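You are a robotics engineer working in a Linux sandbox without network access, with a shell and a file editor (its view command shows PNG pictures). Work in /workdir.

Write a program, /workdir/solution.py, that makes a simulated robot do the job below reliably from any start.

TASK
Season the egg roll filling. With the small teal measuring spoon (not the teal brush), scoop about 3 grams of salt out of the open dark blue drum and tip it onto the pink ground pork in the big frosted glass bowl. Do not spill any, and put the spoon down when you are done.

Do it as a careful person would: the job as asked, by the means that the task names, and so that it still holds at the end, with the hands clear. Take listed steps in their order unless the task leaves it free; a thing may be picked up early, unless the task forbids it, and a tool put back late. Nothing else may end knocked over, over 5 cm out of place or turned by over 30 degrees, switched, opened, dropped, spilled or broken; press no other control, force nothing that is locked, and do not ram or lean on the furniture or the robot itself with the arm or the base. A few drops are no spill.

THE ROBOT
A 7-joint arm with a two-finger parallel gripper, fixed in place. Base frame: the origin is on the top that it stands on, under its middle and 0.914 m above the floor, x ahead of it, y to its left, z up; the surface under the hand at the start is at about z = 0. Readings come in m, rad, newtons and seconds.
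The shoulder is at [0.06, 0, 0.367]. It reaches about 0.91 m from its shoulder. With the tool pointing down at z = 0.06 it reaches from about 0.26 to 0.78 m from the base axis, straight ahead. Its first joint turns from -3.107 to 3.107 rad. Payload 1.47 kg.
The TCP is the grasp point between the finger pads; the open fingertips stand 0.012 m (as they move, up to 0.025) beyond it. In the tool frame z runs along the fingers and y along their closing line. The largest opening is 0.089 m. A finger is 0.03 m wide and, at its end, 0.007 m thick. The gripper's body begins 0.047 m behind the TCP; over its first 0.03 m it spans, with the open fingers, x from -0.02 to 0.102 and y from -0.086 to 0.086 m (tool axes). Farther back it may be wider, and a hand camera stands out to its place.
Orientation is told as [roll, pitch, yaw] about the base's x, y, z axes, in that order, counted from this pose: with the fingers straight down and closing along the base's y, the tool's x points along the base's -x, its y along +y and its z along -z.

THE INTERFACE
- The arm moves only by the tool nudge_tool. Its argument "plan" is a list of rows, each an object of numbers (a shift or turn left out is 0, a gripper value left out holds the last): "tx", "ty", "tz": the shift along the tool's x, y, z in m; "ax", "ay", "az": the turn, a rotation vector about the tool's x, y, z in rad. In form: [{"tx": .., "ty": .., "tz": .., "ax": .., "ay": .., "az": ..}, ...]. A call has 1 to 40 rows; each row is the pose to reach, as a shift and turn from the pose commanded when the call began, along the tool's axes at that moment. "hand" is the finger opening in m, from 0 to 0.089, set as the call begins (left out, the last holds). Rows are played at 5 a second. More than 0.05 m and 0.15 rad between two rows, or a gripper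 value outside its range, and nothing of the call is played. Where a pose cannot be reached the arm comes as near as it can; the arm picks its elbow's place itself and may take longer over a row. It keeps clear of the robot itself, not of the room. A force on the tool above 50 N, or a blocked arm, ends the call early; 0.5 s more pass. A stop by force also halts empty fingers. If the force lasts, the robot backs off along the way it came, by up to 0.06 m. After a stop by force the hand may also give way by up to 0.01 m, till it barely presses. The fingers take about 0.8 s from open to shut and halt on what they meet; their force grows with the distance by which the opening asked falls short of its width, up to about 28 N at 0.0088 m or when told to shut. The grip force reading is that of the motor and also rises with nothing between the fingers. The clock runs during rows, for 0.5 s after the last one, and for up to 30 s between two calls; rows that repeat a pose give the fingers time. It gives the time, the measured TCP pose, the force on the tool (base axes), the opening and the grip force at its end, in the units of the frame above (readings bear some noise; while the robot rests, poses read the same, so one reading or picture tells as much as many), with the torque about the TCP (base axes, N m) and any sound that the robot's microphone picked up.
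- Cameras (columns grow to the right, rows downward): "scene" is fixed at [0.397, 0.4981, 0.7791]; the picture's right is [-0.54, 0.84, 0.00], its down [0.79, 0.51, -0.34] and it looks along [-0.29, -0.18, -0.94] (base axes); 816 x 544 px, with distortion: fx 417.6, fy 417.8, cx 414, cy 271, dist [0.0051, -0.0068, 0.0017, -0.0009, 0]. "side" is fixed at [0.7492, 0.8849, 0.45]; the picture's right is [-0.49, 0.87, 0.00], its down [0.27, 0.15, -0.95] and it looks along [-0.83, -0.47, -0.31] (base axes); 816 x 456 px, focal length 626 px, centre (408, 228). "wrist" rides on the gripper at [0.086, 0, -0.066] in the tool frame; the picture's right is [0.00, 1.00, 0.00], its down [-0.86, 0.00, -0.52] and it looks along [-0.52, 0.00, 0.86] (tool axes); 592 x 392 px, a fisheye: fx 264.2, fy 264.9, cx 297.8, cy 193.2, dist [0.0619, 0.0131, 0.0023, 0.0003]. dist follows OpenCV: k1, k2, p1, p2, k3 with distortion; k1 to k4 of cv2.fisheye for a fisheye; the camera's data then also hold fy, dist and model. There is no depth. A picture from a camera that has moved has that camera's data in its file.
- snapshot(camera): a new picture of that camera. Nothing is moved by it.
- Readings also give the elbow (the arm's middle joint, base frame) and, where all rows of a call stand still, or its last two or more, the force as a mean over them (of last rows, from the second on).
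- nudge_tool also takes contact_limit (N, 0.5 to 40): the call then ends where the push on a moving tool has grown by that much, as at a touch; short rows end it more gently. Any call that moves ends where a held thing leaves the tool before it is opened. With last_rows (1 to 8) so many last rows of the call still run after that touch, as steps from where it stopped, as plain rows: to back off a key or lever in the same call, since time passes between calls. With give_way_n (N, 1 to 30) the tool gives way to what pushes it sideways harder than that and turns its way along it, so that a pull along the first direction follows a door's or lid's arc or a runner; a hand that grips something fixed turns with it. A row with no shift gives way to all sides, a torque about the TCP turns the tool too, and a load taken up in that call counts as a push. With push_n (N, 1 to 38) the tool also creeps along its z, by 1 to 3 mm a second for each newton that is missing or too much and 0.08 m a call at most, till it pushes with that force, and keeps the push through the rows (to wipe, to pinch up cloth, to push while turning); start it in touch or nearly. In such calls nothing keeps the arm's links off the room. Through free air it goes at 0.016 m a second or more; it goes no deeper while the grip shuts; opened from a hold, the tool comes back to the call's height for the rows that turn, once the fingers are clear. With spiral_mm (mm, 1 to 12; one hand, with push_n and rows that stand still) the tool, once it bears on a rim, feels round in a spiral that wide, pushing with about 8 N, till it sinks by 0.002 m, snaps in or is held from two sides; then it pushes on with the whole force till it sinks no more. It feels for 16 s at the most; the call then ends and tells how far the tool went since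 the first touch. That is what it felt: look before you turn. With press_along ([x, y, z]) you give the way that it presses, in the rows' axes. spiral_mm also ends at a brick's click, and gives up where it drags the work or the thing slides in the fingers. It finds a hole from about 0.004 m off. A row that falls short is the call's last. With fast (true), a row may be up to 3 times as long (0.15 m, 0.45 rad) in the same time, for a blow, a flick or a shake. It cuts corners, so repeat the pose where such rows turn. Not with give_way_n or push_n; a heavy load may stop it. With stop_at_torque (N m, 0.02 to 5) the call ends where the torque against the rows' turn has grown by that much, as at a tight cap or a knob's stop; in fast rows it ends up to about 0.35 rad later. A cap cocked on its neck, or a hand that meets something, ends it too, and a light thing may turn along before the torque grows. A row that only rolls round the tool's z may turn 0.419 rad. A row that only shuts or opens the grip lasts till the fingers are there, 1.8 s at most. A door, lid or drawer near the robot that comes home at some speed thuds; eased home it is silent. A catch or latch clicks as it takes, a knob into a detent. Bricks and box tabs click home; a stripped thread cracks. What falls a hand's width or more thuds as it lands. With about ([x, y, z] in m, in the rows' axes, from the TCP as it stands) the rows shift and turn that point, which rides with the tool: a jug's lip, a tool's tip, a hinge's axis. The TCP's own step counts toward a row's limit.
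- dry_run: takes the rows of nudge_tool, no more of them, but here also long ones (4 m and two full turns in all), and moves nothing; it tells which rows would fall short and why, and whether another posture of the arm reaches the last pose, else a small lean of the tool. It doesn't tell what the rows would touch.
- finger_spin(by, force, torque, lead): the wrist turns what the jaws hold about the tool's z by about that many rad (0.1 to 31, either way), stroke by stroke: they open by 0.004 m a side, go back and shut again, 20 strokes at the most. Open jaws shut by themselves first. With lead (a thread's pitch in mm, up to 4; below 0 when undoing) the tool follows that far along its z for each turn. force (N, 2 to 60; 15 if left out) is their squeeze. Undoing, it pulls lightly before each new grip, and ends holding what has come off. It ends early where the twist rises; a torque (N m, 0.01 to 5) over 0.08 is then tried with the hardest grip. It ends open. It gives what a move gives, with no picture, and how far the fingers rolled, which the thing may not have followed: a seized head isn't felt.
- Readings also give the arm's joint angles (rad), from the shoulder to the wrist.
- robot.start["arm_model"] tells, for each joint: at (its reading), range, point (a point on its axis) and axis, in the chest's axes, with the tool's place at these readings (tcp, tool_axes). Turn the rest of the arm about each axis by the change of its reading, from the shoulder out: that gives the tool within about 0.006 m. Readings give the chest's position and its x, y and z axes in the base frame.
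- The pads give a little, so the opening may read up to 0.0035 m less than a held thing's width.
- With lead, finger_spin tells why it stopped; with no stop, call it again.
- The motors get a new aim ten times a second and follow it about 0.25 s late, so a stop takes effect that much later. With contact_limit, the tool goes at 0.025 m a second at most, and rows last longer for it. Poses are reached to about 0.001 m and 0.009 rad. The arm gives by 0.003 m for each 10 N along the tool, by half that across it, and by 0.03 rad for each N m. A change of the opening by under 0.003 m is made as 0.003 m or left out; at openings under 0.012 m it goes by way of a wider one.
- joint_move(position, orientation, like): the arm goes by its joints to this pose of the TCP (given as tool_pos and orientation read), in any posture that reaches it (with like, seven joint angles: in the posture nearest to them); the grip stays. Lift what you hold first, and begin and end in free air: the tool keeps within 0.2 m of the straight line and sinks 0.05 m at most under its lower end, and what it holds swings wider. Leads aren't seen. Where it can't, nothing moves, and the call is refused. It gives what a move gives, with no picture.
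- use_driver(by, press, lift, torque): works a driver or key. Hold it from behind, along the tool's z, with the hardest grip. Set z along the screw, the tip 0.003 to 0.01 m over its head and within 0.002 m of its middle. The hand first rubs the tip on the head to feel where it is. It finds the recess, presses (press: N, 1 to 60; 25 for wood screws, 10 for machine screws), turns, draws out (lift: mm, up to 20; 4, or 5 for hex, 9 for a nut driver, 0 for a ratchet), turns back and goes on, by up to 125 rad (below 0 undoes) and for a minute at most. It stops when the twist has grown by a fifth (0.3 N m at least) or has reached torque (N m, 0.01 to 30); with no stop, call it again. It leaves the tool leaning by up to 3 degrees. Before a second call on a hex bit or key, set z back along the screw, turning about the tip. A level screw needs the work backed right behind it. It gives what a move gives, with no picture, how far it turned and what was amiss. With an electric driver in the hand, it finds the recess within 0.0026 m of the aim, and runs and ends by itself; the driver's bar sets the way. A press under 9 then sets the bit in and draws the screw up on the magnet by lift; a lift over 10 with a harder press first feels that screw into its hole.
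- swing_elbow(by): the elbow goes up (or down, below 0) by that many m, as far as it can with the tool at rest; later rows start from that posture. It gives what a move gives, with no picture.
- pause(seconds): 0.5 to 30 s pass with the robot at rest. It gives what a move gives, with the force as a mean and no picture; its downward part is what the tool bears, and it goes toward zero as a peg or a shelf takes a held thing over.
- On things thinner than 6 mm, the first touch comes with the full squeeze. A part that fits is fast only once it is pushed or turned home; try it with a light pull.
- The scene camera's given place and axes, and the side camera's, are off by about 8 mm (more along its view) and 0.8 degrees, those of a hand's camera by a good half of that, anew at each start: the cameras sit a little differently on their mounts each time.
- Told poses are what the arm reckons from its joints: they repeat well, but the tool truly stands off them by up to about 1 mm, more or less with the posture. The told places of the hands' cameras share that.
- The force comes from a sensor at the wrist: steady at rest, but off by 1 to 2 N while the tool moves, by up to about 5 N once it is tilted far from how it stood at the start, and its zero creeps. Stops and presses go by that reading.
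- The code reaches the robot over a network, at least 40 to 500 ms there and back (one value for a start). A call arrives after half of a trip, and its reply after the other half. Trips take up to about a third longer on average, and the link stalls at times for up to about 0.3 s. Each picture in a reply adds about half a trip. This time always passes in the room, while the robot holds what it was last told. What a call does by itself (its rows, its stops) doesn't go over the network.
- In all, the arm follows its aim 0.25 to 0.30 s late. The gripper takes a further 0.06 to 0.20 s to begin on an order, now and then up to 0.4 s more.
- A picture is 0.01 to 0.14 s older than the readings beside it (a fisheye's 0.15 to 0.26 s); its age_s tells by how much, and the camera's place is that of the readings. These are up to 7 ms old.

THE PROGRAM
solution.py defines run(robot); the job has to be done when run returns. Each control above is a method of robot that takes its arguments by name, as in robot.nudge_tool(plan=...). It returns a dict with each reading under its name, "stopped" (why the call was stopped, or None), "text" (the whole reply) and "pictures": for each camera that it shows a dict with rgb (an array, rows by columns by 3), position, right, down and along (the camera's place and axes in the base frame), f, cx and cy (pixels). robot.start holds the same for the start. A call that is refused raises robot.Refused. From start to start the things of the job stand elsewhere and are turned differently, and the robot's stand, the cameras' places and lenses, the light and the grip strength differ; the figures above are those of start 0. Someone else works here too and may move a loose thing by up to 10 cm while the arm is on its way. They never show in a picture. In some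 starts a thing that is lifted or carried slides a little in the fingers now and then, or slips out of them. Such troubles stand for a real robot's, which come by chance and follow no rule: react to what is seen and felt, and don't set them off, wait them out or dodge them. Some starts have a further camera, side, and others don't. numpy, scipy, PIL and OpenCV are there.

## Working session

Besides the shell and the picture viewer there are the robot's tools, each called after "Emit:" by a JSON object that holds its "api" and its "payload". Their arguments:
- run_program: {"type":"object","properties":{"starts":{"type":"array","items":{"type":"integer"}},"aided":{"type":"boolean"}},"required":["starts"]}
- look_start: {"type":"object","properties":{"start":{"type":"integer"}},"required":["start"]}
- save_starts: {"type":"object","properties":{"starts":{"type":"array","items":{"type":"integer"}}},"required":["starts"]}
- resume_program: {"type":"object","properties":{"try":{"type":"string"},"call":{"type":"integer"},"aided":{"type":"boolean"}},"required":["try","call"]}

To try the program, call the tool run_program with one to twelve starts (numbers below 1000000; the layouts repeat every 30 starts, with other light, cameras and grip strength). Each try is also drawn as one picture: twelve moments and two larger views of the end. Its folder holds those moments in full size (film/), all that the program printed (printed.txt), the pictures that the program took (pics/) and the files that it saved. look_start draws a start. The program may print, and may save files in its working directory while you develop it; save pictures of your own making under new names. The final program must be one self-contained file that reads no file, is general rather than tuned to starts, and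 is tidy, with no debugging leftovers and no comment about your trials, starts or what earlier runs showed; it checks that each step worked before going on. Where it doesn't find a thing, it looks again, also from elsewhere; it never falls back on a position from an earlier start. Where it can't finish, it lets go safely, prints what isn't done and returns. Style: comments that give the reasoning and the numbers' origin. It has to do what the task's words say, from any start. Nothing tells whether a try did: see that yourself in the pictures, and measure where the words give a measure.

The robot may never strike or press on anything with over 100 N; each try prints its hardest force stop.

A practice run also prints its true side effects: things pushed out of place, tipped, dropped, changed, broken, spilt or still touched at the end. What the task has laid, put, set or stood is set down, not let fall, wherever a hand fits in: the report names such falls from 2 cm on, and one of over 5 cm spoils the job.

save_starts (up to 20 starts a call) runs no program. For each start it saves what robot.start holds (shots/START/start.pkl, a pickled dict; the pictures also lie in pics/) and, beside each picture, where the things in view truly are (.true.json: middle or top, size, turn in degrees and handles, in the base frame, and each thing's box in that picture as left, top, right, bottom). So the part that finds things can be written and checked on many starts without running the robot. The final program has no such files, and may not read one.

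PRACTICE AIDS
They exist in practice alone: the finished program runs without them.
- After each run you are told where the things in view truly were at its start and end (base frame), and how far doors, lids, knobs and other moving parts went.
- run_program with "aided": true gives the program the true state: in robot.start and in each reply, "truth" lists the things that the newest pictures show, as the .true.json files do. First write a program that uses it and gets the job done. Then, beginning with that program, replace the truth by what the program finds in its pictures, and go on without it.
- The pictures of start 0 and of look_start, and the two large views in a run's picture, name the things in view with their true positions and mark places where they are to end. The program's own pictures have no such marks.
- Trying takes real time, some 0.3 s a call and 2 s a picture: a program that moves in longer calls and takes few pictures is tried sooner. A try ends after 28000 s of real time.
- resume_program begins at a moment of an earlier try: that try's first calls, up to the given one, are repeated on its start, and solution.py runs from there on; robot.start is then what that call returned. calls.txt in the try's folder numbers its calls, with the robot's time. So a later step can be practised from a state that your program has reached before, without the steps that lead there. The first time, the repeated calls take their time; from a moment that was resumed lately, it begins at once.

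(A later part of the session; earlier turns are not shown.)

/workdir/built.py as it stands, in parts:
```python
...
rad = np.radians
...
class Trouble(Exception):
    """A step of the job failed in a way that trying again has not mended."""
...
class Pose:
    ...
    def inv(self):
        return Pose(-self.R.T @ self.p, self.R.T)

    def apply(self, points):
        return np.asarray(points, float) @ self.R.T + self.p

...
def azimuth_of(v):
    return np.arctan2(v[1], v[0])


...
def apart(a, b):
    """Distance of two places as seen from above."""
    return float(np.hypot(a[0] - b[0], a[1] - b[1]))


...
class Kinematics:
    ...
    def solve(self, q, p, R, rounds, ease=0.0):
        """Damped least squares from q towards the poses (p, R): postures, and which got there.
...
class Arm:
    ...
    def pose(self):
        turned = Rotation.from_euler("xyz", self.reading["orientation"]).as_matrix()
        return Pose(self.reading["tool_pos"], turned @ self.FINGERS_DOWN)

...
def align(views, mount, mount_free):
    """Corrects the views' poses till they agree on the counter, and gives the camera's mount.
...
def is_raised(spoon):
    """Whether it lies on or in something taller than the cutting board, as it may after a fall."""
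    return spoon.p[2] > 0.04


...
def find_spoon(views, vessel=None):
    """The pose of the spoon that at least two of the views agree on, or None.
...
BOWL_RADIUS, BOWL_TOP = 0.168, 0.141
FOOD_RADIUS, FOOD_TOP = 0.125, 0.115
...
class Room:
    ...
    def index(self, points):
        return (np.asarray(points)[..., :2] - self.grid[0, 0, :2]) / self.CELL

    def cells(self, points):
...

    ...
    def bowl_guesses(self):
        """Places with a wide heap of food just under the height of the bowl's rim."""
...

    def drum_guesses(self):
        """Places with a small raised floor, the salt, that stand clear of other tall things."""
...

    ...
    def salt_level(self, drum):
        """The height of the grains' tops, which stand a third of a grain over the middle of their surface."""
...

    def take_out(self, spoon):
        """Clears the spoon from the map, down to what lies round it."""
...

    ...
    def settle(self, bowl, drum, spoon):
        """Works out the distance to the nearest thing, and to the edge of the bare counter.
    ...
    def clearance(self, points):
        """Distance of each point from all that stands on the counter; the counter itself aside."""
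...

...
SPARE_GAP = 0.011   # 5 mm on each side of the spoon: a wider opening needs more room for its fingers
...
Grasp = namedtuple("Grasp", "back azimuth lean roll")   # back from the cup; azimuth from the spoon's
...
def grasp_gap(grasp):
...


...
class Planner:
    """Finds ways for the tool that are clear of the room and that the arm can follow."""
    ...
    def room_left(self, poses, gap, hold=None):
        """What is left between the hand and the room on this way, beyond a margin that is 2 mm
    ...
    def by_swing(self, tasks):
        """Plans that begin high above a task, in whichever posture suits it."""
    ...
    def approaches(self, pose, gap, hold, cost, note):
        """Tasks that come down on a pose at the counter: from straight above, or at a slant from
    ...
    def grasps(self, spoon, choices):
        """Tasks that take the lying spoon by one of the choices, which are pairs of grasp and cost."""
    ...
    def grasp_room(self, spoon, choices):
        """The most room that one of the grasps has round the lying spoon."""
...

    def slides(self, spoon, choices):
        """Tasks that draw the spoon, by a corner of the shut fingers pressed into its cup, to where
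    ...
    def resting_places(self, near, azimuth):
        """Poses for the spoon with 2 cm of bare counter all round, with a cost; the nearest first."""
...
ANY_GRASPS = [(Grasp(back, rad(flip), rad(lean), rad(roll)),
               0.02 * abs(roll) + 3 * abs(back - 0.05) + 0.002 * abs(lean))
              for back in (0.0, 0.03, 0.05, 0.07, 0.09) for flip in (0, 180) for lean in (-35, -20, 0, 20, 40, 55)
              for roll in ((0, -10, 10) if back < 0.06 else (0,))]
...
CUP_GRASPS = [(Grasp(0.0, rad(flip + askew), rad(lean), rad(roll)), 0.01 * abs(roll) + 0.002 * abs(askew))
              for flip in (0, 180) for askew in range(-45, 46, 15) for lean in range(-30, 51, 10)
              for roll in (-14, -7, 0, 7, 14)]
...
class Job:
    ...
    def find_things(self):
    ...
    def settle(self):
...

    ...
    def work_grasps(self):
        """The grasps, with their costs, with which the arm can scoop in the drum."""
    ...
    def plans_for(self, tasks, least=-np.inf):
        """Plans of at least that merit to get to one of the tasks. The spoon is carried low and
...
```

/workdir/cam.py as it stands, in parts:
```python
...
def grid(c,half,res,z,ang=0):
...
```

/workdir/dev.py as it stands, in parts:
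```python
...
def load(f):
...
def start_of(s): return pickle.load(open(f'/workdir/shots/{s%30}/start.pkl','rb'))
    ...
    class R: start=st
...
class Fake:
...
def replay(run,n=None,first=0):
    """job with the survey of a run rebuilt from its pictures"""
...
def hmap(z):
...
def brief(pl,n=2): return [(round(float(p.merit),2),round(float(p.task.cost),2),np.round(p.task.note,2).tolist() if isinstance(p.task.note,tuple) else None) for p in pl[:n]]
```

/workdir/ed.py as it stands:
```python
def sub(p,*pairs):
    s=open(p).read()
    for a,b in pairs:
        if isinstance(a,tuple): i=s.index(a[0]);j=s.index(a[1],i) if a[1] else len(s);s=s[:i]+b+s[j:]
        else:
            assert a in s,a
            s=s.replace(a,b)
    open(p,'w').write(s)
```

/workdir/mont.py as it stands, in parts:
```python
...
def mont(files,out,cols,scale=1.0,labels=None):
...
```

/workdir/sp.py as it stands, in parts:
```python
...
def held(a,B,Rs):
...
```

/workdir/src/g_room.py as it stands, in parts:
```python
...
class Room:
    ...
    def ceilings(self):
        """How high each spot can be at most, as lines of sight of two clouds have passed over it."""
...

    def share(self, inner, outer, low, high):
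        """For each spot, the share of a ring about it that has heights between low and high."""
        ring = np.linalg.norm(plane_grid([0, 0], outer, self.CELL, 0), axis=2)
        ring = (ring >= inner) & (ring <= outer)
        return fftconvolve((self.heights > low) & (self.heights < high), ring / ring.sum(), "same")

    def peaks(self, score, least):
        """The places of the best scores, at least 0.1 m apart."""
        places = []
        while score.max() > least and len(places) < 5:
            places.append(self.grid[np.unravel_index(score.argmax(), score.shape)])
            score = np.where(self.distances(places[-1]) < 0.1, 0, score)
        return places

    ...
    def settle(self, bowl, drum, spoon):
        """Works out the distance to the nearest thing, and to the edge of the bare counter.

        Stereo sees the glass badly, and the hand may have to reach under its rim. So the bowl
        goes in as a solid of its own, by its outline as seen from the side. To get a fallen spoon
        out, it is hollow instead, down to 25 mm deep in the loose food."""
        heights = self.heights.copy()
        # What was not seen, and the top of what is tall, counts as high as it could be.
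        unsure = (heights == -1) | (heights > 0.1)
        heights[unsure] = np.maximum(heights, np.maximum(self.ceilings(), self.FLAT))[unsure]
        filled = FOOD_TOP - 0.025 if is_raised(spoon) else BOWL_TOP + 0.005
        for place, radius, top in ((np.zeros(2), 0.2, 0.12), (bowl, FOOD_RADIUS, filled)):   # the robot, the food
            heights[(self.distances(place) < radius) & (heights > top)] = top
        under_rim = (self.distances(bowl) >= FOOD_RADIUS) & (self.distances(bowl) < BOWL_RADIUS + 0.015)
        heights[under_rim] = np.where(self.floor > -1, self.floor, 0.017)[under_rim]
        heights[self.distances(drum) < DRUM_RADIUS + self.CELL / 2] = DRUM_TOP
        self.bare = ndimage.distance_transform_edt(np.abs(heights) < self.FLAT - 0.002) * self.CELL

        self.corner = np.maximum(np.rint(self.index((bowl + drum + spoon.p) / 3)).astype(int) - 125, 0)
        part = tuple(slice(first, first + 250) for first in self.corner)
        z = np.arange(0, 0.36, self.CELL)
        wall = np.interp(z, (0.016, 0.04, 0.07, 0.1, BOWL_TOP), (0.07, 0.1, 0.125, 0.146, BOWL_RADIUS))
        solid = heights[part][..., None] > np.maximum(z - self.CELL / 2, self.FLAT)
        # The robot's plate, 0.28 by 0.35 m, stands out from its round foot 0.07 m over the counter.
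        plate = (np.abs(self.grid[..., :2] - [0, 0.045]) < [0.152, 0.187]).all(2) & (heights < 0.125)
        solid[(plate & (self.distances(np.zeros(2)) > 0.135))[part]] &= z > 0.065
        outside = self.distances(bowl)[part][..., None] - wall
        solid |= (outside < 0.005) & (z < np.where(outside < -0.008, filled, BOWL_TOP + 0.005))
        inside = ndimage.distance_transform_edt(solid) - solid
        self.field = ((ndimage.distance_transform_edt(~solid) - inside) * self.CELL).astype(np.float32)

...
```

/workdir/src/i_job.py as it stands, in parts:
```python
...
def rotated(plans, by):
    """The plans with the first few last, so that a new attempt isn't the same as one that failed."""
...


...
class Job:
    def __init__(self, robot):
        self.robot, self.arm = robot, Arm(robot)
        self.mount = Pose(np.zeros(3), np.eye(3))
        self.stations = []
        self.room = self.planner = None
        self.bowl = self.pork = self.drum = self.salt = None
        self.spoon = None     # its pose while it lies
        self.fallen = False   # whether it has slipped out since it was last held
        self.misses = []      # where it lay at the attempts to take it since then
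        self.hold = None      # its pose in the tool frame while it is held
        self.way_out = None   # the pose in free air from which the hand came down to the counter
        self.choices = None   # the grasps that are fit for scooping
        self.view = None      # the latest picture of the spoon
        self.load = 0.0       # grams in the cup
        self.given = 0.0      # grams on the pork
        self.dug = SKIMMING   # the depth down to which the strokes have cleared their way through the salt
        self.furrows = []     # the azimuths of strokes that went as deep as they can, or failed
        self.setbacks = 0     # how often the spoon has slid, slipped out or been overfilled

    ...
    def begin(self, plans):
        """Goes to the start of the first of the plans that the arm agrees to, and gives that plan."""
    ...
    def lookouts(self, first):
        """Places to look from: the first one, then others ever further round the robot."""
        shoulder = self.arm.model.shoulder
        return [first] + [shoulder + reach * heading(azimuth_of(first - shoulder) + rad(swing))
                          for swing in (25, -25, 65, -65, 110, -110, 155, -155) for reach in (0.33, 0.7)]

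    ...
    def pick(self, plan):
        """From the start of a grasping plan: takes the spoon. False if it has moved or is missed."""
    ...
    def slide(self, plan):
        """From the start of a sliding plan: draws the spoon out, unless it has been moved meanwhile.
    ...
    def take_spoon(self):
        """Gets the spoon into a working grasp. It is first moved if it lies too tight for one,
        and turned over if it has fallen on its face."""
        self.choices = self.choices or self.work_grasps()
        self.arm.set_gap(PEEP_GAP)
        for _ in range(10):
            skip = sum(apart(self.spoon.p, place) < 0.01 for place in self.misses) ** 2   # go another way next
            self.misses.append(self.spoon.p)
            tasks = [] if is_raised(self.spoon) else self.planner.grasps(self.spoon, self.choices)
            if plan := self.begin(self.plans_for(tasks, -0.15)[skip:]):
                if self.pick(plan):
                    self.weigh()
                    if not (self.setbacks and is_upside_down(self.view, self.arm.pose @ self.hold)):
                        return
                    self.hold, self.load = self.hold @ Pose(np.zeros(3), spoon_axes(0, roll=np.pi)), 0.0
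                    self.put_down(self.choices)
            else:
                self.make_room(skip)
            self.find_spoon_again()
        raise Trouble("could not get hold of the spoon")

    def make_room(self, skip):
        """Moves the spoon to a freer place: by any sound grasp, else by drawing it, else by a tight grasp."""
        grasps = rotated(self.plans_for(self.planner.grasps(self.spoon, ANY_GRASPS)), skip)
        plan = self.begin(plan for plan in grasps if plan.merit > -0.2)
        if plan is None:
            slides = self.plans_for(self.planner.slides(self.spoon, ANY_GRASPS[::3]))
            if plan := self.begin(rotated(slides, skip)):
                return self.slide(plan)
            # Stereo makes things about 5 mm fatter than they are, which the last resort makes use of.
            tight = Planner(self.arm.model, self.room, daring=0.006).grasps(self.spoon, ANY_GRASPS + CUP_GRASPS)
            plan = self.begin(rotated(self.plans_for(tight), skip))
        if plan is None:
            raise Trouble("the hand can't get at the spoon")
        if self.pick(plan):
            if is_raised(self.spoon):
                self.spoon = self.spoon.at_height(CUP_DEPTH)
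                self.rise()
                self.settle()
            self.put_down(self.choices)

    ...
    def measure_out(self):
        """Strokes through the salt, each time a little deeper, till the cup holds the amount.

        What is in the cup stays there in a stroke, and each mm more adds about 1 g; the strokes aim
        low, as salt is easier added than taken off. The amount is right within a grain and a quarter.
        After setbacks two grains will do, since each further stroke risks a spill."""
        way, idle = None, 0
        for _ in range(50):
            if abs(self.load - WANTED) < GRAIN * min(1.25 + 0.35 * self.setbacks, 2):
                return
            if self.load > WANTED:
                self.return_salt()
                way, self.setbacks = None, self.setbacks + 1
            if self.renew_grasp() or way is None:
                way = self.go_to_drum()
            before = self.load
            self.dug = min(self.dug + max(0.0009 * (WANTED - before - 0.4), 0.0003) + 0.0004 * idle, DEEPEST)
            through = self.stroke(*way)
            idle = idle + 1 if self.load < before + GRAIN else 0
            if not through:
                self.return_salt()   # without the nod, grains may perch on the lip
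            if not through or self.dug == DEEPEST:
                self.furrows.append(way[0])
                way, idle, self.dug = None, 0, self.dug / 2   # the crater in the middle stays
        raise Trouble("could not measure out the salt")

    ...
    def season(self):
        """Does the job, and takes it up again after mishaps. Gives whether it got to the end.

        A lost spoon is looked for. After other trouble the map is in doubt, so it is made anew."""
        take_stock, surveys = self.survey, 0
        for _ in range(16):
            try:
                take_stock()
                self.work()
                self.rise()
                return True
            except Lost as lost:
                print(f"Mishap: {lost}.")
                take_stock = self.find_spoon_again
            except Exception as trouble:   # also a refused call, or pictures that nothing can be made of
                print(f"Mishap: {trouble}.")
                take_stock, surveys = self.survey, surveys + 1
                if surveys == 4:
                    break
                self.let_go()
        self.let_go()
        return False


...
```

```bash
cd /workdir && ls runs/057_start179/pics | tail -20 && cat > y.py <<'E'
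from dev import *
run='runs/057_start179'
sts,at,mount,_=pickle.load(open('v/s179.pkl','rb'))
ims=[]
for nm,S in (('b',sts[15:20]),('c',sts[20:25]),('d',sts[25:29])):
    job=Job(Fake(start_of(179)));job.stations=S
    job.mount=align([v for s in S[-5:] for v in s],job.mount,True)
    job.spoon=find_spoon(S[0]);job.find_things();job.salt=job.room.salt_level(job.drum);job.room.take_out(job.spoon);job.settle()
    pickle.dump(job,open(f'v/j179{nm}.pkl','wb')) if 0 else None
    pickle.dump((job.stations,job.mount),open(f'v/j179{nm}.pkl','wb'))
    r=job.room;i=np.rint(r.index(np.array([0.1,0.3]))).astype(int)
    h=r.heights[i[0]-40:i[0]+40,i[1]-40:i[1]+40]
    k=i-r.corner;top=((r.field[k[0]-40:k[0]+40,k[1]-40:k[1]+40]<=0)*np.arange(72)*.005).max(2)
    ims+=[cv2.resize(hmap(a),None,fx=4,fy=4,interpolation=0) for a in (h,top)]
    print(nm,job.spoon.p,np.degrees(azimuth_of(job.spoon.R[:,0])), top[20].max(), h[20].max())
    ang=np.radians(np.arange(0,360,30))
    for z in (.05,.1,.14,.15): print(z,(r.clearance(np.array([[.0015+.085*np.cos(a),.348+.085*np.sin(a),z] for a in ang]))*1000).round())
mont(ims,'v/a.png',2,1,['']*6)
E
time python y.py; python - <<'E'
import json,glob
for f in glob.glob('/workdir/shots/29/pics/*.true.json')[:1]:
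    for t in json.load(open(f))['things']:
        if any(k in t['name'] for k in ('corn','brush','spoon')): print(t)
E
```

```text
346_wrist.json
346_wrist.png
349_wrist.json
349_wrist.png
352_wrist.json
352_wrist.png
357_wrist.json
357_wrist.png
360_wrist.json
360_wrist.png
363_wrist.json
363_wrist.png
367_wrist.json
367_wrist.png
370_wrist.json
370_wrist.png
373_wrist.json
373_wrist.png
381_wrist.json
381_wrist.png
b [0.1162 0.2924 0.0145] 42.93725296451057 0.155 0.15688623
0.05 [ -2.   5.   5.   7.   7.   2. -17.  -6.   1.   7.   6.   0.]
0.1 [ 7.  5.  5.  7.  7.  2. -7. -6.  1.  8. 29.  0.]
0.14 [ 7.  5.  6.  7.  7.  2.  3.  2.  1.  8. 31.  5.]
0.15 [ 7.  7.  8.  7.  7.  2.  3.  2.  1.  8. 31.  5.]
c [0.1166 0.2926 0.0145] 42.86132139329816 0.155 0.15691707
0.05 [ -1.   0.   5.   4.  12.   5.  -8. -11.   6.   2.   4.   0.]
0.1 [ 2.  0.  5.  8. 12.  6.  4. -2.  6.  2.  4.  0.]
0.14 [ 2.  5.  5.  8. 12.  6.  7.  2.  6.  2.  4.  0.]
0.15 [ 2.  5.  5.  8. 13.  6.  8.  5.  6.  2.  4.  5.]
d [0.123  0.3523 0.0145] 92.18136654258176 0.16 0.15805182
0.05 [  2.   5.   5.   3.  -8. -12.  -8.  -0.   5.  -2.   0.   0.]
0.1 [ 2.  5.  5.  3.  2.  2.  3.  0.  5. -2.  0.  0.]
0.14 [2. 5. 5. 3. 7. 6. 8. 8. 6. 2. 1. 5.]
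0.15 [ 2.  5.  6.  3.  7.  6.  8. 10.  6.  6.  1.  5.]
{'name': 'teal measuring spoon', 'centre': [0.079, 0.26, 0.003], 'size': [0.13, 0.031, 0.014], 'yaw': -137.0, 'tilt': 5, 'foot_top_z': [-0.01, 0.016], 'handles': [[0.063, 0.245, 0.005]], 'box': [373, -82, 423, -24]}
{'name': 'teal pastry brush', 'centre': [0.198, 0.356, 0.062], 'size': [0.082, 0.028, 0.118], 'yaw': 64.0, 'tilt': 2, 'foot_top_z': [0.002, 0.123], 'handles': [[0.206, 0.372, 0.087]], 'box': [430, 3, 507, 49]}
{'name': 'brush cup', 'centre': [0.191, 0.339, 0.038], 'size': [0.072, 0.07, 0.075], 'yaw': -45.0, 'tilt': 0, 'foot_top_z': [0.0, 0.075], 'box': [406, -21, 484, 47]}
real	1m10.463s
user	1m7.480s
sys	0m3.194s
```

View /workdir/v/a.png

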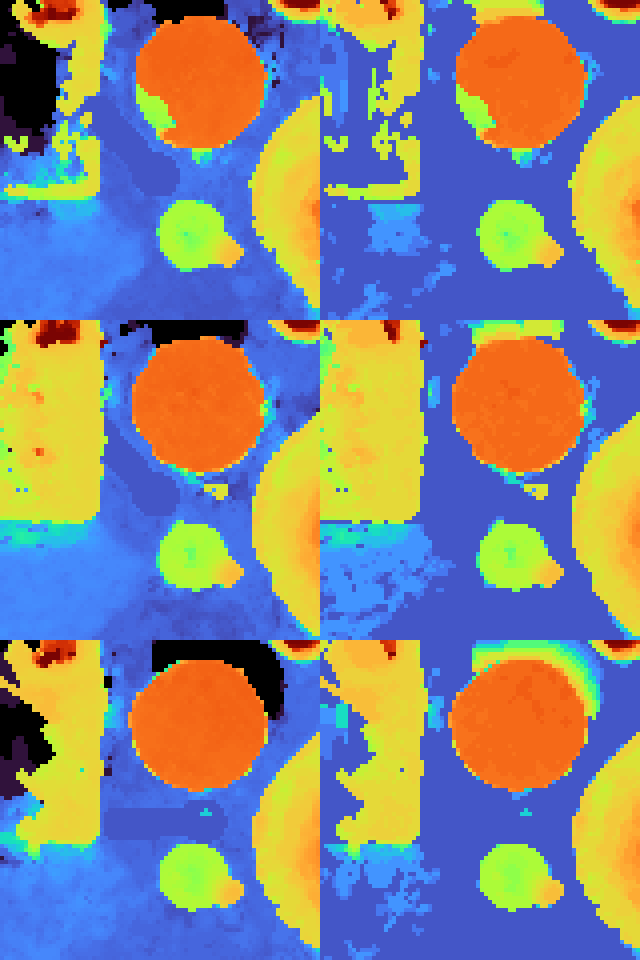

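```bash
cd /workdir && python - <<'E'
import json,glob
for f in glob.glob('/workdir/shots/*/pics/*.true.json'):
    ts=[t for t in json.load(open(f))['things'] if 'corn' in t['name']]
    if len(ts)==2: print(ts);break
E
python - <<'E'
import cv2,glob
from mont import mont
F=sorted(glob.glob('/workdir/runs/057_start179/pics/*_wrist.png'))
sel=[f for f in F if f.split('/')[-1][:3] in ('381','250','251','252','253','254','255','329','330','331','332','333')]
print(sel)
mont([cv2.imread(f) for f in sel],'/workdir/v/b.png',2,1,[f[-13:] for f in sel])
E
```

```text
[{'name': 'cornstarch lid', 'centre': [-0.034, 0.383, 0.148], 'size': [0.156, 0.155, 0.014], 'yaw': -45.0, 'tilt': 0, 'foot_top_z': [0.141, 0.155], 'box': [220, -42, 384, 107]}, {'name': 'cornstarch canister', 'centre': [-0.034, 0.383, 0.076], 'size': [0.148, 0.144, 0.152], 'yaw': -45.0, 'tilt': 0, 'foot_top_z': [0.0, 0.152]}]
['/workdir/runs/057_start179/pics/251_wrist.png', '/workdir/runs/057_start179/pics/381_wrist.png']
```

```bash
cd /workdir && cat > y.py <<'E'
from dev import *
job=replay('runs/057_start175');job.choices=job.work_grasps();print(job.choices)
g=Grasp(0,0,rad(-20),0);pl=[p for p in job.plans_for(job.planner.grasps(job.spoon,[(g,0)]))]
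p=pl[0];pose=p.task.poses[-1];job.hold=pose.inv()@job.spoon
print(brief(pl), p.end)
e=p.task.poses[1]
q,ok=job.arm.model.solve(p.end[None],e.p,e.R,30)
class A: pose=e;joints=q[0];gap=.029;model=job.arm.model
job.arm=A
t=time.time();P=job.planner
gap,landing=A.gap+SPARE_GAP,P.landing(job.hold);held=e@job.hold
n=[0]*5
for cost,place in P.resting_places(held.apply([-0.05,0,0]),azimuth_of(held.R[:,0])):
    n[0]+=1
    if not P.grasp_room(place,job.choices[:1])>.012: continue
    n[1]+=1
    gr=P.by_swing(P.grasps(place,job.choices[:2]))
    if not gr or gr[0].merit<.1: continue
    n[2]+=1
    poses=[place@x for x in landing]
    l=P.room_left(poses,gap);ap=P.approaches(poses[0],gap,job.hold,cost,place)
    print(place.p[:2],round(np.degrees(azimuth_of(place.R[:,0]))),round(gr[0].merit,2),round(l,3),len(ap),brief(job.plans_for(ap[:1])))
    if n[2]>25:break
print(n,time.time()-t)
E
time python y.py
```

```text
[(Grasp(back=0.088, azimuth=0.0, lean=np.float64(0.7853981633974483), roll=0.0), np.float64(0.0)), (Grasp(back=0.075, azimuth=0.0, lean=np.float64(0.7853981633974483), roll=0.0), np.float64(0.1510595083394905)), (Grasp(back=0.088, azimuth=0.0, lean=np.float64(0.9250245035569946), roll=0.0), np.float64(0.04566200431787154)), (Grasp(back=0.075, azimuth=0.0, lean=np.float64(0.9250245035569946), roll=0.0), np.float64(0.19583655312302606)), (Grasp(back=0.088, azimuth=0.0, lean=np.float64(1.0471975511965976), roll=0.0), np.float64(0.14089725974545408)), (Grasp(back=0.075, azimuth=0.0, lean=np.float64(1.0471975511965976), roll=0.0), np.float64(0.2913669249523575)), (Grasp(back=0.088, azimuth=0.0, lean=np.float64(0.6632251157578453), roll=0.0), np.float64(0.2559021281255948)), (Grasp(back=0.075, azimuth=0.0, lean=np.float64(0.6632251157578453), roll=0.0), np.float64(0.4079498339872685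))]
[(0.42, 0.0, [0.0, 0.0, -0.35, 0.0]), (0.41, 0.0, [0.0, 0.0, -0.35, 0.0])] [ 2.4899 -0.9122 -2.2139  2.5226 -2.1794  0.5393 -1.7576]
[0.4447 0.265 ] 13 0.13 -0.027 0 []
[0.4437 0.2641] -17 0.1 -0.028 0 []
[0.4197 0.265 ] 13 0.12 -0.02 0 []
[0.4447 0.29  ] 13 0.17 -0.019 0 []
[0.4697 0.265 ] 13 0.28 -0.025 0 []
[0.3857 0.3267] 73 0.11 -0.077 0 []
[0.4197 0.29  ] 13 0.28 -0.019 0 []
[0.4697 0.29  ] 13 0.18 -0.016 0 []
[0.4447 0.315 ] 13 0.28 -0.032 0 []
[0.3857 0.3517] 73 0.2 -0.086 0 []
[0.3947 0.29  ] 13 0.24 -0.018 0 []
[0.4197 0.315 ] 13 0.24 -0.032 0 []
[0.4697 0.315 ] 13 0.29 -0.031 0 []
[0.3099 0.3027] 103 0.19 -0.007 0 []
[0.3607 0.3517] 73 0.13 -0.079 0 []
[0.3947 0.315 ] 13 0.2 -0.031 0 []
[0.3099 0.3527] 103 0.22 -0.025 0 []
[0.4197 0.34  ] 13 0.26 -0.045 0 []
[0.3697 0.315 ] 13 0.11 -0.029 0 []
[0.3947 0.34  ] 13 0.23 -0.042 0 []
[0.3099 0.3777] 103 0.36 -0.031 0 []
[0.2849 0.3527] 103 0.22 -0.016 0 []
[0.2849 0.3777] 103 0.22 -0.019 0 []
[0.3099 0.4027] 103 0.33 -0.038 0 []
[0.2849 0.4027] 103 0.11 -0.025 0 []
[0.2599 0.3777] 103 0.22 -0.015 0 []
[242, 40, 26, 0, 0] 2.592658519744873
real	0m29.076s
user	0m27.809s
sys	0m1.185s
```

```bash
cd /workdir && python - <<'E'
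from ed import sub
sub('src/g_room.py',
('''        """The places of the best scores, at least 0.1 m apart."""
        places = []
''','''        """The places of the best scores, at least 0.1 m apart. The robot's own plate doesn't count."""
        places, score = [], np.where(self.on_plate(), 0, score)
'''),
('''    def share(self, inner''','''    def on_plate(self):
        """The spots under the robot's plate, which is 0.28 by 0.35 m."""
        return (np.abs(self.grid[..., :2] - [0, 0.045]) < [0.152, 0.187]).all(2)

    def share(self, inner'''),
('''        # The robot's plate, 0.28 by 0.35 m, stands out from its round foot 0.07 m over the counter.
        plate = (np.abs(self.grid[..., :2] - [0, 0.045]) < [0.152, 0.187]).all(2) & (heights < 0.125)
''','''        # The robot's plate stands out from its round foot 0.07 m over the counter.
        plate = self.on_plate() & (heights < 0.125)
'''),
('''        # What was not seen, and the top of what is tall, counts as high as it could be.
        unsure = (heights == -1) | (heights > 0.1)
''','''        # What was not seen counts as high as it could be. So does what is tall, with the raised spots
        # next to it: where a lid is plain white, stereo finds the wall under its edge instead.
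        by_tall = ndimage.distance_transform_edt(heights < 0.14) * self.CELL < 0.03
        unsure = (heights == -1) | (heights > np.where(by_tall, 0.03, 0.1))
'''))
E
cat > y.py <<'E'
from dev import *
ims=[]
for nm in 'bcd':
    job=Job(Fake(start_of(179)));job.stations,job.mount=pickle.load(open(f'v/j179{nm}.pkl','rb'))
    job.spoon=find_spoon(job.stations[0]);job.find_things();job.salt=job.room.salt_level(job.drum);job.room.take_out(job.spoon);job.settle()
    r=job.room;i=np.rint(r.index(np.array([0.1,0.3]))).astype(int)
    h=r.ceilings()[i[0]-40:i[0]+40,i[1]-40:i[1]+40]
    k=i-r.corner;top=((r.field[k[0]-40:k[0]+40,k[1]-40:k[1]+40]<=0)*np.arange(72)*.005).max(2)
    ims+=[cv2.resize(hmap(a),None,fx=4,fy=4,interpolation=0) for a in (h,top)]
    print(nm,'any',brief(job.plans_for(job.planner.grasps(job.spoon,ANY_GRASPS))),'slides',brief(job.plans_for(job.planner.slides(job.spoon,ANY_GRASPS[::3]))))
    for d in (0,.003,.006):
        P=Planner(job.arm.model,r,d);pl=job.plans_for(P.grasps(job.spoon,ANY_GRASPS+CUP_GRASPS))
        print(d,len(pl),[(b,round(job.planner.room_left(p.task.poses[1:],grasp_gap(p.task.note))*1e3,1)) for b,p in zip(brief(pl,4),pl)])
mont(ims,'v/a.png',2,1,['']*6)
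E
time python y.py
```

```text
b any [] slides []
0 0 []
0.003 9 [((-0.19, 0.42, [0.0, 2.62, 0.35, 0.0]), np.float64(-2.9)), ((-0.19, 0.36, [0.0, 2.62, 0.35, 0.0]), np.float64(-2.9)), ((-0.2, 0.42, [0.0, 3.14, 0.35, -0.24]), np.float64(-2.1)), ((-0.22, 0.36, [0.0, 2.62, 0.35, 0.0]), np.float64(-2.9))]
0.006 34 [((-0.04, 0.45, [0.0, -0.26, 0.0, 0.12]), np.float64(-5.7)), ((-0.06, 0.39, [0.0, -0.26, 0.0, 0.12]), np.float64(-5.7)), ((-0.07, 0.47, [0.0, 3.14, 0.35, -0.24]), np.float64(-3.2)), ((-0.07, 0.46, [0.0, -0.26, -0.17, 0.24]), np.float64(-5.6))]
c any [] slides []
0 0 []
0.003 0 []
0.006 6 [((-0.11, 0.51, [0.0, -0.26, 0.0, 0.24]), np.float64(-5.4)), ((-0.18, 0.44, [0.0, 2.88, 0.35, 0.0]), np.float64(-5.6)), ((-0.19, 0.51, [0.0, 2.62, 0.35, -0.24]), np.float64(-3.9)), ((-0.21, 0.38, [0.0, 2.88, 0.35, 0.0]), np.float64(-5.6))]
d any [] slides []
0 0 []
0.003 4 [((-0.05, 0.37, [0.09, 0.0, 0.0, 0.0]), np.float64(1.2)), ((-0.06, 0.43, [0.09, 0.0, 0.0, 0.0]), np.float64(1.2)), ((-0.11, 0.46, [0.09, 0.0, 0.0, 0.0]), np.float64(1.2)), ((-0.22, 0.47, [0.09, 0.0, 0.0, 0.0]), np.float64(-2.7))]
0.006 10 [((0.07, 0.32, [0.07, 0.0, 0.0, 0.0]), np.float64(-4.5)), ((0.04, 0.38, [0.07, 0.0, 0.0, 0.0]), np.float64(-4.5)), ((0.04, 0.38, [0.07, 0.0, 0.0, 0.0]), np.float64(-4.5)), ((0.03, 0.3, [0.09, 0.0, 0.0, 0.0]), np.float64(1.2))]
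real	0m40.377s
user	0m38.418s
sys	0m2.411s
```

```bash
cd /workdir && for d in runs/*_start{29,59,89,119,149,179,23,53,113,143}; do [ -f $d/printed.txt ] && { echo "== $d"; head -c 700 $d/printed.txt; echo; }; done
```

```text
== runs/037_start119
65 surve ; 88 begin ; 88 begin ; 88 begin ; 88 begin ; Mishap: the hand can't get at the spoon.
154 surve ; 174 begin ; 174 begin ; 174 begin ; 174 begin ; Mishap: the hand can't get at the spoon.
242 surve ; 261 begin ; 261 begin ; 261 begin ; 261 begin ; Mishap: the hand can't get at the spoon.
Not done: no salt has been put on the pork.

== runs/038_start119
65 surve ; 87 begin ; 87 begin ; 87 begin ; 94 begin 0.04 sw [0.0,-0.26,0.0,0.12]; 116 pick True; 116 begin ; 125 begin 0.01 tr [0.34,0.26]; 139 put_d ; 144 find_ [0.34, 0.259]; 144 begin ; 151 begin 0.42 sw [0.05,0.0,0.0,0.0]; 172 pick True; 184 begin 0.55 tr [0.28,0.32]; 198 put_d ; 204 find_ [0.278, 0.316]; 215 begin 0.22 sw [0.08,0.0,0.79,0.0]; 237 pick True; 259 begin 0.23 sw [5.76,0.96]; 261 check 4; 273 check 5; stroke 0.0040 0.76; stroke 0.0051 1.38; stroke 0.0058 1.36; 310 check 4; stroke 0.0069 1.36; 323 check 5; stroke 0.0082 2.51; stroke 0.0084 3.46; 340 begin 0.07 tr ; 355 turn_ True; 361 begin 0.37 tr [5.5,0.96]; stroke 0.0082 0.50; stroke 0.0094 1.35; stroke 0.0102 2.19; strok
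== runs/049_start149
68 surve ; 94 begin ; 94 begin ; 94 begin ; 103 begin -0.21 sw [0.0,2.62,0.35,-0.24]; 124 pick True; 124 begin ; 134 begin -0.17 tr [0.36,0.29]; 147 put_d ; 153 find_ [0.355, 0.295]; 153 begin ; 164 begin 0.13 sw [0.0,0.0,-0.61,0.0]; 184 pick True; 194 begin 0.36 tr [0.63,0.11]; 207 put_d ; 212 find_ [0.63, 0.118]; [215 nudge_tool z0.359 None arm can: row 9 (row 9: the arm is stretched; short by 0.026 m and 0.0 rad)
joint] 222 begin 0.43 sw [0.09,0.0,0.79,0.0]; 242 pick True; w4.0=0.00; 251 begin 0.36 tr [2.09,0.96]; w4.0=1.50; w4.7=2.90; 289 begin 0.31 tr ; 290 check 4; w4.9=0.00; 307 turn_ True; 315 begin 0.01 sw [0.39,0.3]; 329 put_d ; 334 find_ [0.391, 0.288]; About 2.9 g of salt are on 
== runs/057_start179
[322 nudge_tool z0.386 None (row 1: the arm would meet the robot's body; short by 0.029 m and 0.0 rad)
joint] 397 survey!; Mishap: could not find the pork.
510 surve ; 537 begin ; 537 begin ; 537 begin ; 544 begin -0.01 sw [0.0,2.62,0.17,0.0]; [552 nudge_tool z0.074 stopped in row 4: the force on the tool changed by ] 552 pick!; Mishap: the arm was stopped: stopped in row 4: the force on the tool changed by as much as was asked; the commanded pose now lies on the row's line, as far along as the tool got.
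649 surve ; 676 begin ; 676 begin ; 676 begin ; 686 begin -0.23 sw [0.0,2.62,0.35,-0.24]; [707 nudge_tool z0.164 stopped in row 11: the held thing left the tool; t ] Mishap: the spoon slippe
== runs/011_start23

== runs/017_start53
80 survey ; 103 begin ; 108 begin (-0.09, 'swing', [0.0, 3.14, 0.35, 0.0]); 122 touch_down 0.0001; 128 pick True; 159 begin (0.32, 'tr', [0.01, 0.392, 0.012]); 167 touch_down 0.0013; 172 put_down ; 177 find_spoon_again ; 186 begin (0.43, 'swing', [0.08, 0.0, 0.79, 0.0]); 201 touch_down -0.0011; 206 pick True; 228 begin (0.35, 'tr', [0.79, 0.96]); 229 check_spoon_in_hand 0.0173; 229 follow [0.0, -0.001, 0.0]; 236 begin (0.39, 'tr', [1.05, 0.96]); 238 check_spoon_in_hand 0.0027; 238 follow [0.001, 0.0, 0.0]; 249 check_spoon_in_hand 0.0021; stroke 0.0020 2.08
stroke 0.0023 2.39
272 check_spoon_in_hand 0.0045; stroke 0.0025 2.48
stroke 0.0027 3.52
287 begin (0.33, 'tr', None); 305 check_spoon_in
== runs/019_start53
128 survey ; 151 begin ; 162 begin (-0.1, 'swing', [0.0, 3.14, 0.35, -0.17]); 176 touch_down -0.0011; 182 pick True; 202 begin (0.03, 'tr', [0.073, 0.366, 0.012]); 212 touch_down 0.0019; 216 put_down ; 221 find_spoon_again ; 234 begin (0.17, 'swing', [0.08, 0.0, 0.79, 0.0]); 248 touch_down -0.0011; 254 pick True; 275 begin (0.38, 'swing', [1.05, 0.96]); 276 check_spoon_in_hand 0.0083; 276 follow [0.001, -0.001, 0.0]; stroke 0.0030 3.32; 294 begin (0.34, 'tr', None); 296 check_spoon_in_hand 0.0124; 299 follow [0.0, -0.0015, 0.0]; bowl 0.53 [ 0.615 -0.122  0.246] 3.77; 303 begin (0.35, 'tr', None); 307 check_spoon_in_hand 0.003; 307 follow [-0.0015, -0.0015, 0.0]; bowl 0.52 [ 0.623 -0.117  0.2
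== runs/037_start113
90 surve ; 116 begin ; 116 begin ; 129 begin 0.05 sw [0.26,0.03]; 146 slide ; 155 find_ [0.262, 0.026]; 155 begin ; 168 begin 0.10 sw [0.05,3.14,0.7,0.0]; 190 pick True; 190 begin ; 190 put_down!; Mishap: found no place to put the spoon down.
202 begin 0.01 tr [0.42,-0.15]; 215 put_d ; 286 surve ; 307 begin ; 313 begin 0.42 sw [0.05,0.0,0.0,0.0]; 334 pick True; 344 begin 0.56 tr [0.47,-0.19]; 358 put_d ; 364 find_ [0.466, -0.189]; 373 begin 0.21 sw [0.08,0.0,0.79,0.0]; 394 pick True; 404 begin 0.17 tr [0.0,0.96]; stroke 0.0040 2.11; stroke 0.0043 2.91; 436 begin 0.27 tr ; bowl [ 0.631 -0.121  0.178] 2.95; 454 turn_ True; 459 begin -0.07 tr [0.53,-0.22]; 473 put_d ; 479 find_ [0.531, -0.221];
== runs/047_start143
About 3.2 g of salt are on the pork, and the spoon is put down.
```

View /workdir/v/a.png

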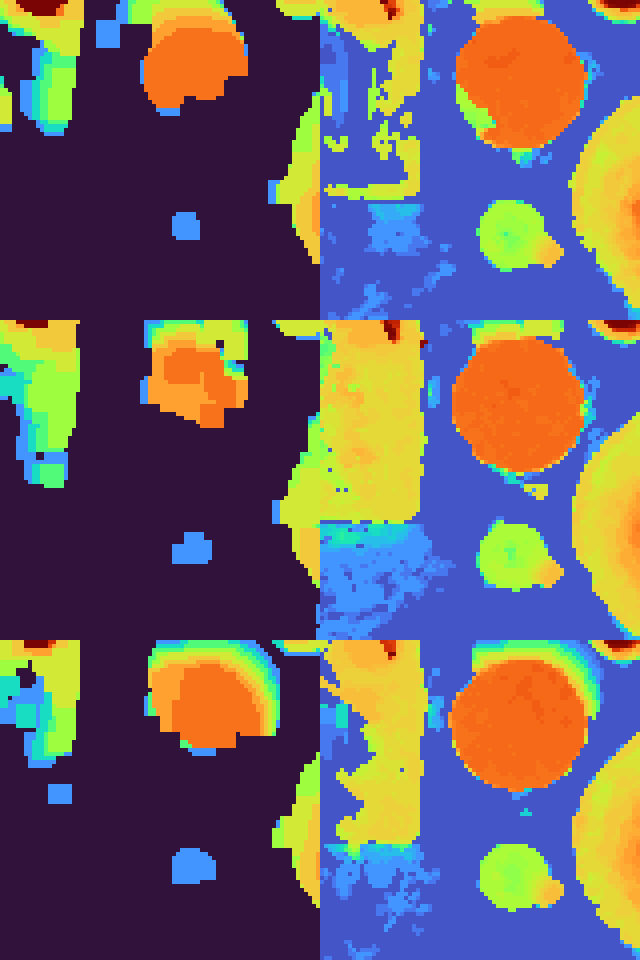

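```bash
cd /workdir && python - <<'E'
from ed import sub
sub('src/g_room.py',
('''        # What was not seen counts as high as it could be. So does what is tall, with the raised spots
        # next to it: where a lid is plain white, stereo finds the wall under its edge instead.
        by_tall = ndimage.distance_transform_edt(heights < 0.14) * self.CELL < 0.03
        unsure = (heights == -1) | (heights > np.where(by_tall, 0.03, 0.1))
''','''        # Where a lid is plain white, stereo may find the wall under its edge instead, which leaves a notch.
        lids = (heights > 0.14).astype(np.uint8)
        for outline in cv2.findContours(lids, cv2.RETR_EXTERNAL, cv2.CHAIN_APPROX_SIMPLE)[0]:
            cv2.fillConvexPoly(lids, cv2.convexHull(outline), 1)
        heights[(lids > 0) & (heights > 0.03) & (heights < 0.14)] = 0.15
        # What was not seen, and the top of what is tall, counts as high as it could be.
        unsure = (heights == -1) | (heights > 0.1)
'''))
sub('src/i_job.py',
(('''    def make_room(self, skip):''','''        if self.pick(plan):
            if is_raised(self.spoon):'''),'''    def make_room(self, skip):
        """Moves the spoon to a freer place: by any sound grasp, else by drawing it, else by a tight grasp."""

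        def grasps(planner, choices):   # a way to hold the hand that hasn't helped so far costs more
            choices = [(grasp, cost + 0.12 * self.tried.count((grasp.azimuth, grasp.lean))) for grasp, cost in choices]
            return rotated(self.plans_for(planner.grasps(self.spoon, choices)), skip)

        plan = self.begin(plan for plan in grasps(self.planner, ANY_GRASPS) if plan.merit > -0.2)
        if plan is None:
            slides = self.plans_for(self.planner.slides(self.spoon, ANY_GRASPS[::3]))
            if plan := self.begin(rotated(slides, skip)):
                return self.slide(plan)
        for daring in (0.003, 0.006):   # the last resort: stereo makes things about 5 mm fatter than they are
            plan = plan or self.begin(grasps(Planner(self.arm.model, self.room, daring), ANY_GRASPS + CUP_GRASPS))
        if plan is None:
            raise Trouble("the hand can't get at the spoon")
        self.tried.append((plan.task.note.azimuth, plan.task.note.lean))
'''),
('''        self.hold = None      # its pose''','''        self.tried = []       # the azimuths and leans of the grasps by which it has been moved
        self.hold = None      # its pose'''),
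('''                if surveys == 4:''','''                if surveys == 6:'''),
('''min(1.25 + 0.35 * self.setbacks, 2)''','''min(1.25 + 0.12 * self.setbacks, 2)'''),
('''        After setbacks two grains will do,''','''        After many setbacks two grains will do,'''),
('''for swing in (25, -25, 65''','''for swing in (0, 25, -25, 65'''))
E
cat ed.py; grep -n "def make_room" -A32 src/i_job.py; python y.py
```

```text
def sub(p,*pairs):
    s=open(p).read()
    for a,b in pairs:
        if isinstance(a,tuple): i=s.index(a[0]);j=s.index(a[1],i) if a[1] else len(s);s=s[:i]+b+s[j:]
        else:
            assert a in s,a
            s=s.replace(a,b)
    open(p,'w').write(s)
385:    def make_room(self, skip):
386-        """Moves the spoon to a freer place: by any sound grasp, else by drawing it, else by a tight grasp."""
387-
388-        def grasps(planner, choices):   # a way to hold the hand that hasn't helped so far costs more
389-            choices = [(grasp, cost + 0.12 * self.tried.count((grasp.azimuth, grasp.lean))) for grasp, cost in choices]
390-            return rotated(self.plans_for(planner.grasps(self.spoon, choices)), skip)
391-
392-        plan = self.begin(plan for plan in grasps(self.planner, ANY_GRASPS) if plan.merit > -0.2)
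393-        if plan is None:
394-            slides = self.plans_for(self.planner.slides(self.spoon, ANY_GRASPS[::3]))
395-            if plan := self.begin(rotated(slides, skip)):
396-                return self.slide(plan)
397-        for daring in (0.003, 0.006):   # the last resort: stereo makes things about 5 mm fatter than they are
398-            plan = plan or self.begin(grasps(Planner(self.arm.model, self.room, daring), ANY_GRASPS + CUP_GRASPS))
399-        if plan is None:
400-            raise Trouble("the hand can't get at the spoon")
401-        self.tried.append((plan.task.note.azimuth, plan.task.note.lean))
402-        if self.pick(plan):
403-            if is_raised(self.spoon):
404-                self.spoon = self.spoon.at_height(CUP_DEPTH)
405-                self.rise()
406-                self.settle()
407-            self.put_down(self.choices)
408-
409-    def renew_grasp(self):
410-        """Lays the spoon down and takes it anew if it has slid far in the fingers. Gives whether it did.
411-
412-        The handle tapers towards the cup, so a slide brings the cup nearer, and 25 mm from it the
413-        spoon is hardly held. With 60 mm, there is enough handle left for the way to the bowl. The
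414-        salt goes back into the drum first, as it would spill if the new grasp failed."""
415-        if -self.hold.inv().apply(pad_corner(HELD_GAP))[0] > 0.06:
416-            return False
417-        self.return_salt()
b any [] slides []
0 0 []
0.003 4 [((-0.2, 0.42, [0.0, 3.14, 0.35, -0.24]), np.float64(-2.1)), ((-0.23, 0.39, [0.0, 2.88, 0.35, 0.0]), np.float64(-2.9)), ((-0.23, 0.33, [0.0, 2.88, 0.35, 0.0]), np.float64(-2.9)), ((-0.33, 0.48, [0.0, 3.14, 0.35, -0.24]), np.float64(-2.1))]
0.006 26 [((-0.04, 0.45, [0.0, -0.26, 0.0, 0.12]), np.float64(-5.7)), ((-0.06, 0.39, [0.0, -0.26, 0.0, 0.12]), np.float64(-5.7)), ((-0.07, 0.47, [0.0, 3.14, 0.35, -0.24]), np.float64(-3.2)), ((-0.07, 0.46, [0.0, -0.26, -0.17, 0.24]), np.float64(-5.6))]
c any [] slides []
0 0 []
0.003 0 []
0.006 6 [((-0.11, 0.51, [0.0, -0.26, 0.0, 0.24]), np.float64(-5.4)), ((-0.18, 0.44, [0.0, 2.88, 0.35, 0.0]), np.float64(-5.6)), ((-0.19, 0.51, [0.0, 2.62, 0.35, -0.24]), np.float64(-3.9)), ((-0.21, 0.38, [0.0, 2.88, 0.35, 0.0]), np.float64(-5.6))]
d any [] slides []
0 0 []
0.003 4 [((-0.05, 0.37, [0.09, 0.0, 0.0, 0.0]), np.float64(1.2)), ((-0.06, 0.43, [0.09, 0.0, 0.0, 0.0]), np.float64(1.2)), ((-0.11, 0.46, [0.09, 0.0, 0.0, 0.0]), np.float64(1.2)), ((-0.22, 0.47, [0.09, 0.0, 0.0, 0.0]), np.float64(-2.7))]
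0.006 10 [((0.07, 0.32, [0.07, 0.0, 0.0, 0.0]), np.float64(-4.5)), ((0.04, 0.38, [0.07, 0.0, 0.0, 0.0]), np.float64(-4.5)), ((0.04, 0.38, [0.07, 0.0, 0.0, 0.0]), np.float64(-4.5)), ((0.03, 0.3, [0.09, 0.0, 0.0, 0.0]), np.float64(1.2))]
```

```bash
cd /workdir && cat > y2.py <<'E'
from dev import *
sts,at,mount,_=pickle.load(open('v/s179.pkl','rb'))
job=Job(Fake(start_of(179)));job.mount=mount
for k,st in enumerate(sts[:5]):
    job.stations.append(st)
    f=job.find_things();r=job.room
    sc=r.share(0, FOOD_RADIUS - 0.01, 0.09, 0.15) - r.share(0, BOWL_RADIUS, 0.16, 1)
    print(k,job.bowl,[ (g[:2].round(2).tolist(),round(float(sc[r.cells(g)]),2)) for g in job.room.bowl_guesses()],[g[:2].round(2).tolist() for g in job.room.drum_guesses()])
im=hmap(r.heights)[150:420,150:440];cv2.imwrite('v/a.png',cv2.resize(im,None,fx=2.5,fy=2.5,interpolation=0))
E
time python y2.py
```

```text
0 None [([0.14, 0.53], 0.4), ([0.01, 0.24], 0.37), ([0.05, 0.5], 0.35), ([0.28, 0.46], 0.33)] [[-0.09, 0.61], [0.49, 0.13], [0.2, 0.36], [0.38, 0.46], [0.02, 0.57]]
1 None [([0.42, 0.43], 0.49), ([0.32, 0.47], 0.42), ([0.14, 0.53], 0.41), ([0.01, 0.24], 0.37), ([0.04, 0.49], 0.35)] [[0.51, 0.14], [0.19, 0.34], [-0.09, 0.61], [0.49, 0.35], [0.37, 0.48]]
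2 None [([0.42, 0.43], 0.51), ([0.0, 0.24], 0.49), ([0.14, 0.53], 0.44), ([0.32, 0.47], 0.41), ([0.15, 0.11], 0.38)] [[0.51, 0.14], [0.2, 0.34], [-0.09, 0.61], [0.49, 0.35], [0.37, 0.48]]
3 None [([0.42, 0.43], 0.51), ([0.02, 0.24], 0.47), ([0.13, 0.52], 0.44), ([0.32, 0.47], 0.41), ([0.15, 0.11], 0.41)] [[0.52, 0.14], [0.2, 0.34], [-0.09, 0.61], [0.49, 0.35], [0.37, 0.48]]
4 None [([-0.04, 0.69], 0.61), ([0.42, 0.44], 0.59), ([0.34, 0.5], 0.57), ([0.02, 0.24], 0.47), ([0.09, 0.57], 0.46)] [[0.2, 0.34], [0.52, 0.14], [0.5, 0.34], [0.39, 0.55], [-0.12, 0.6]]
real	0m26.873s
user	0m24.403s
sys	0m2.171s
```

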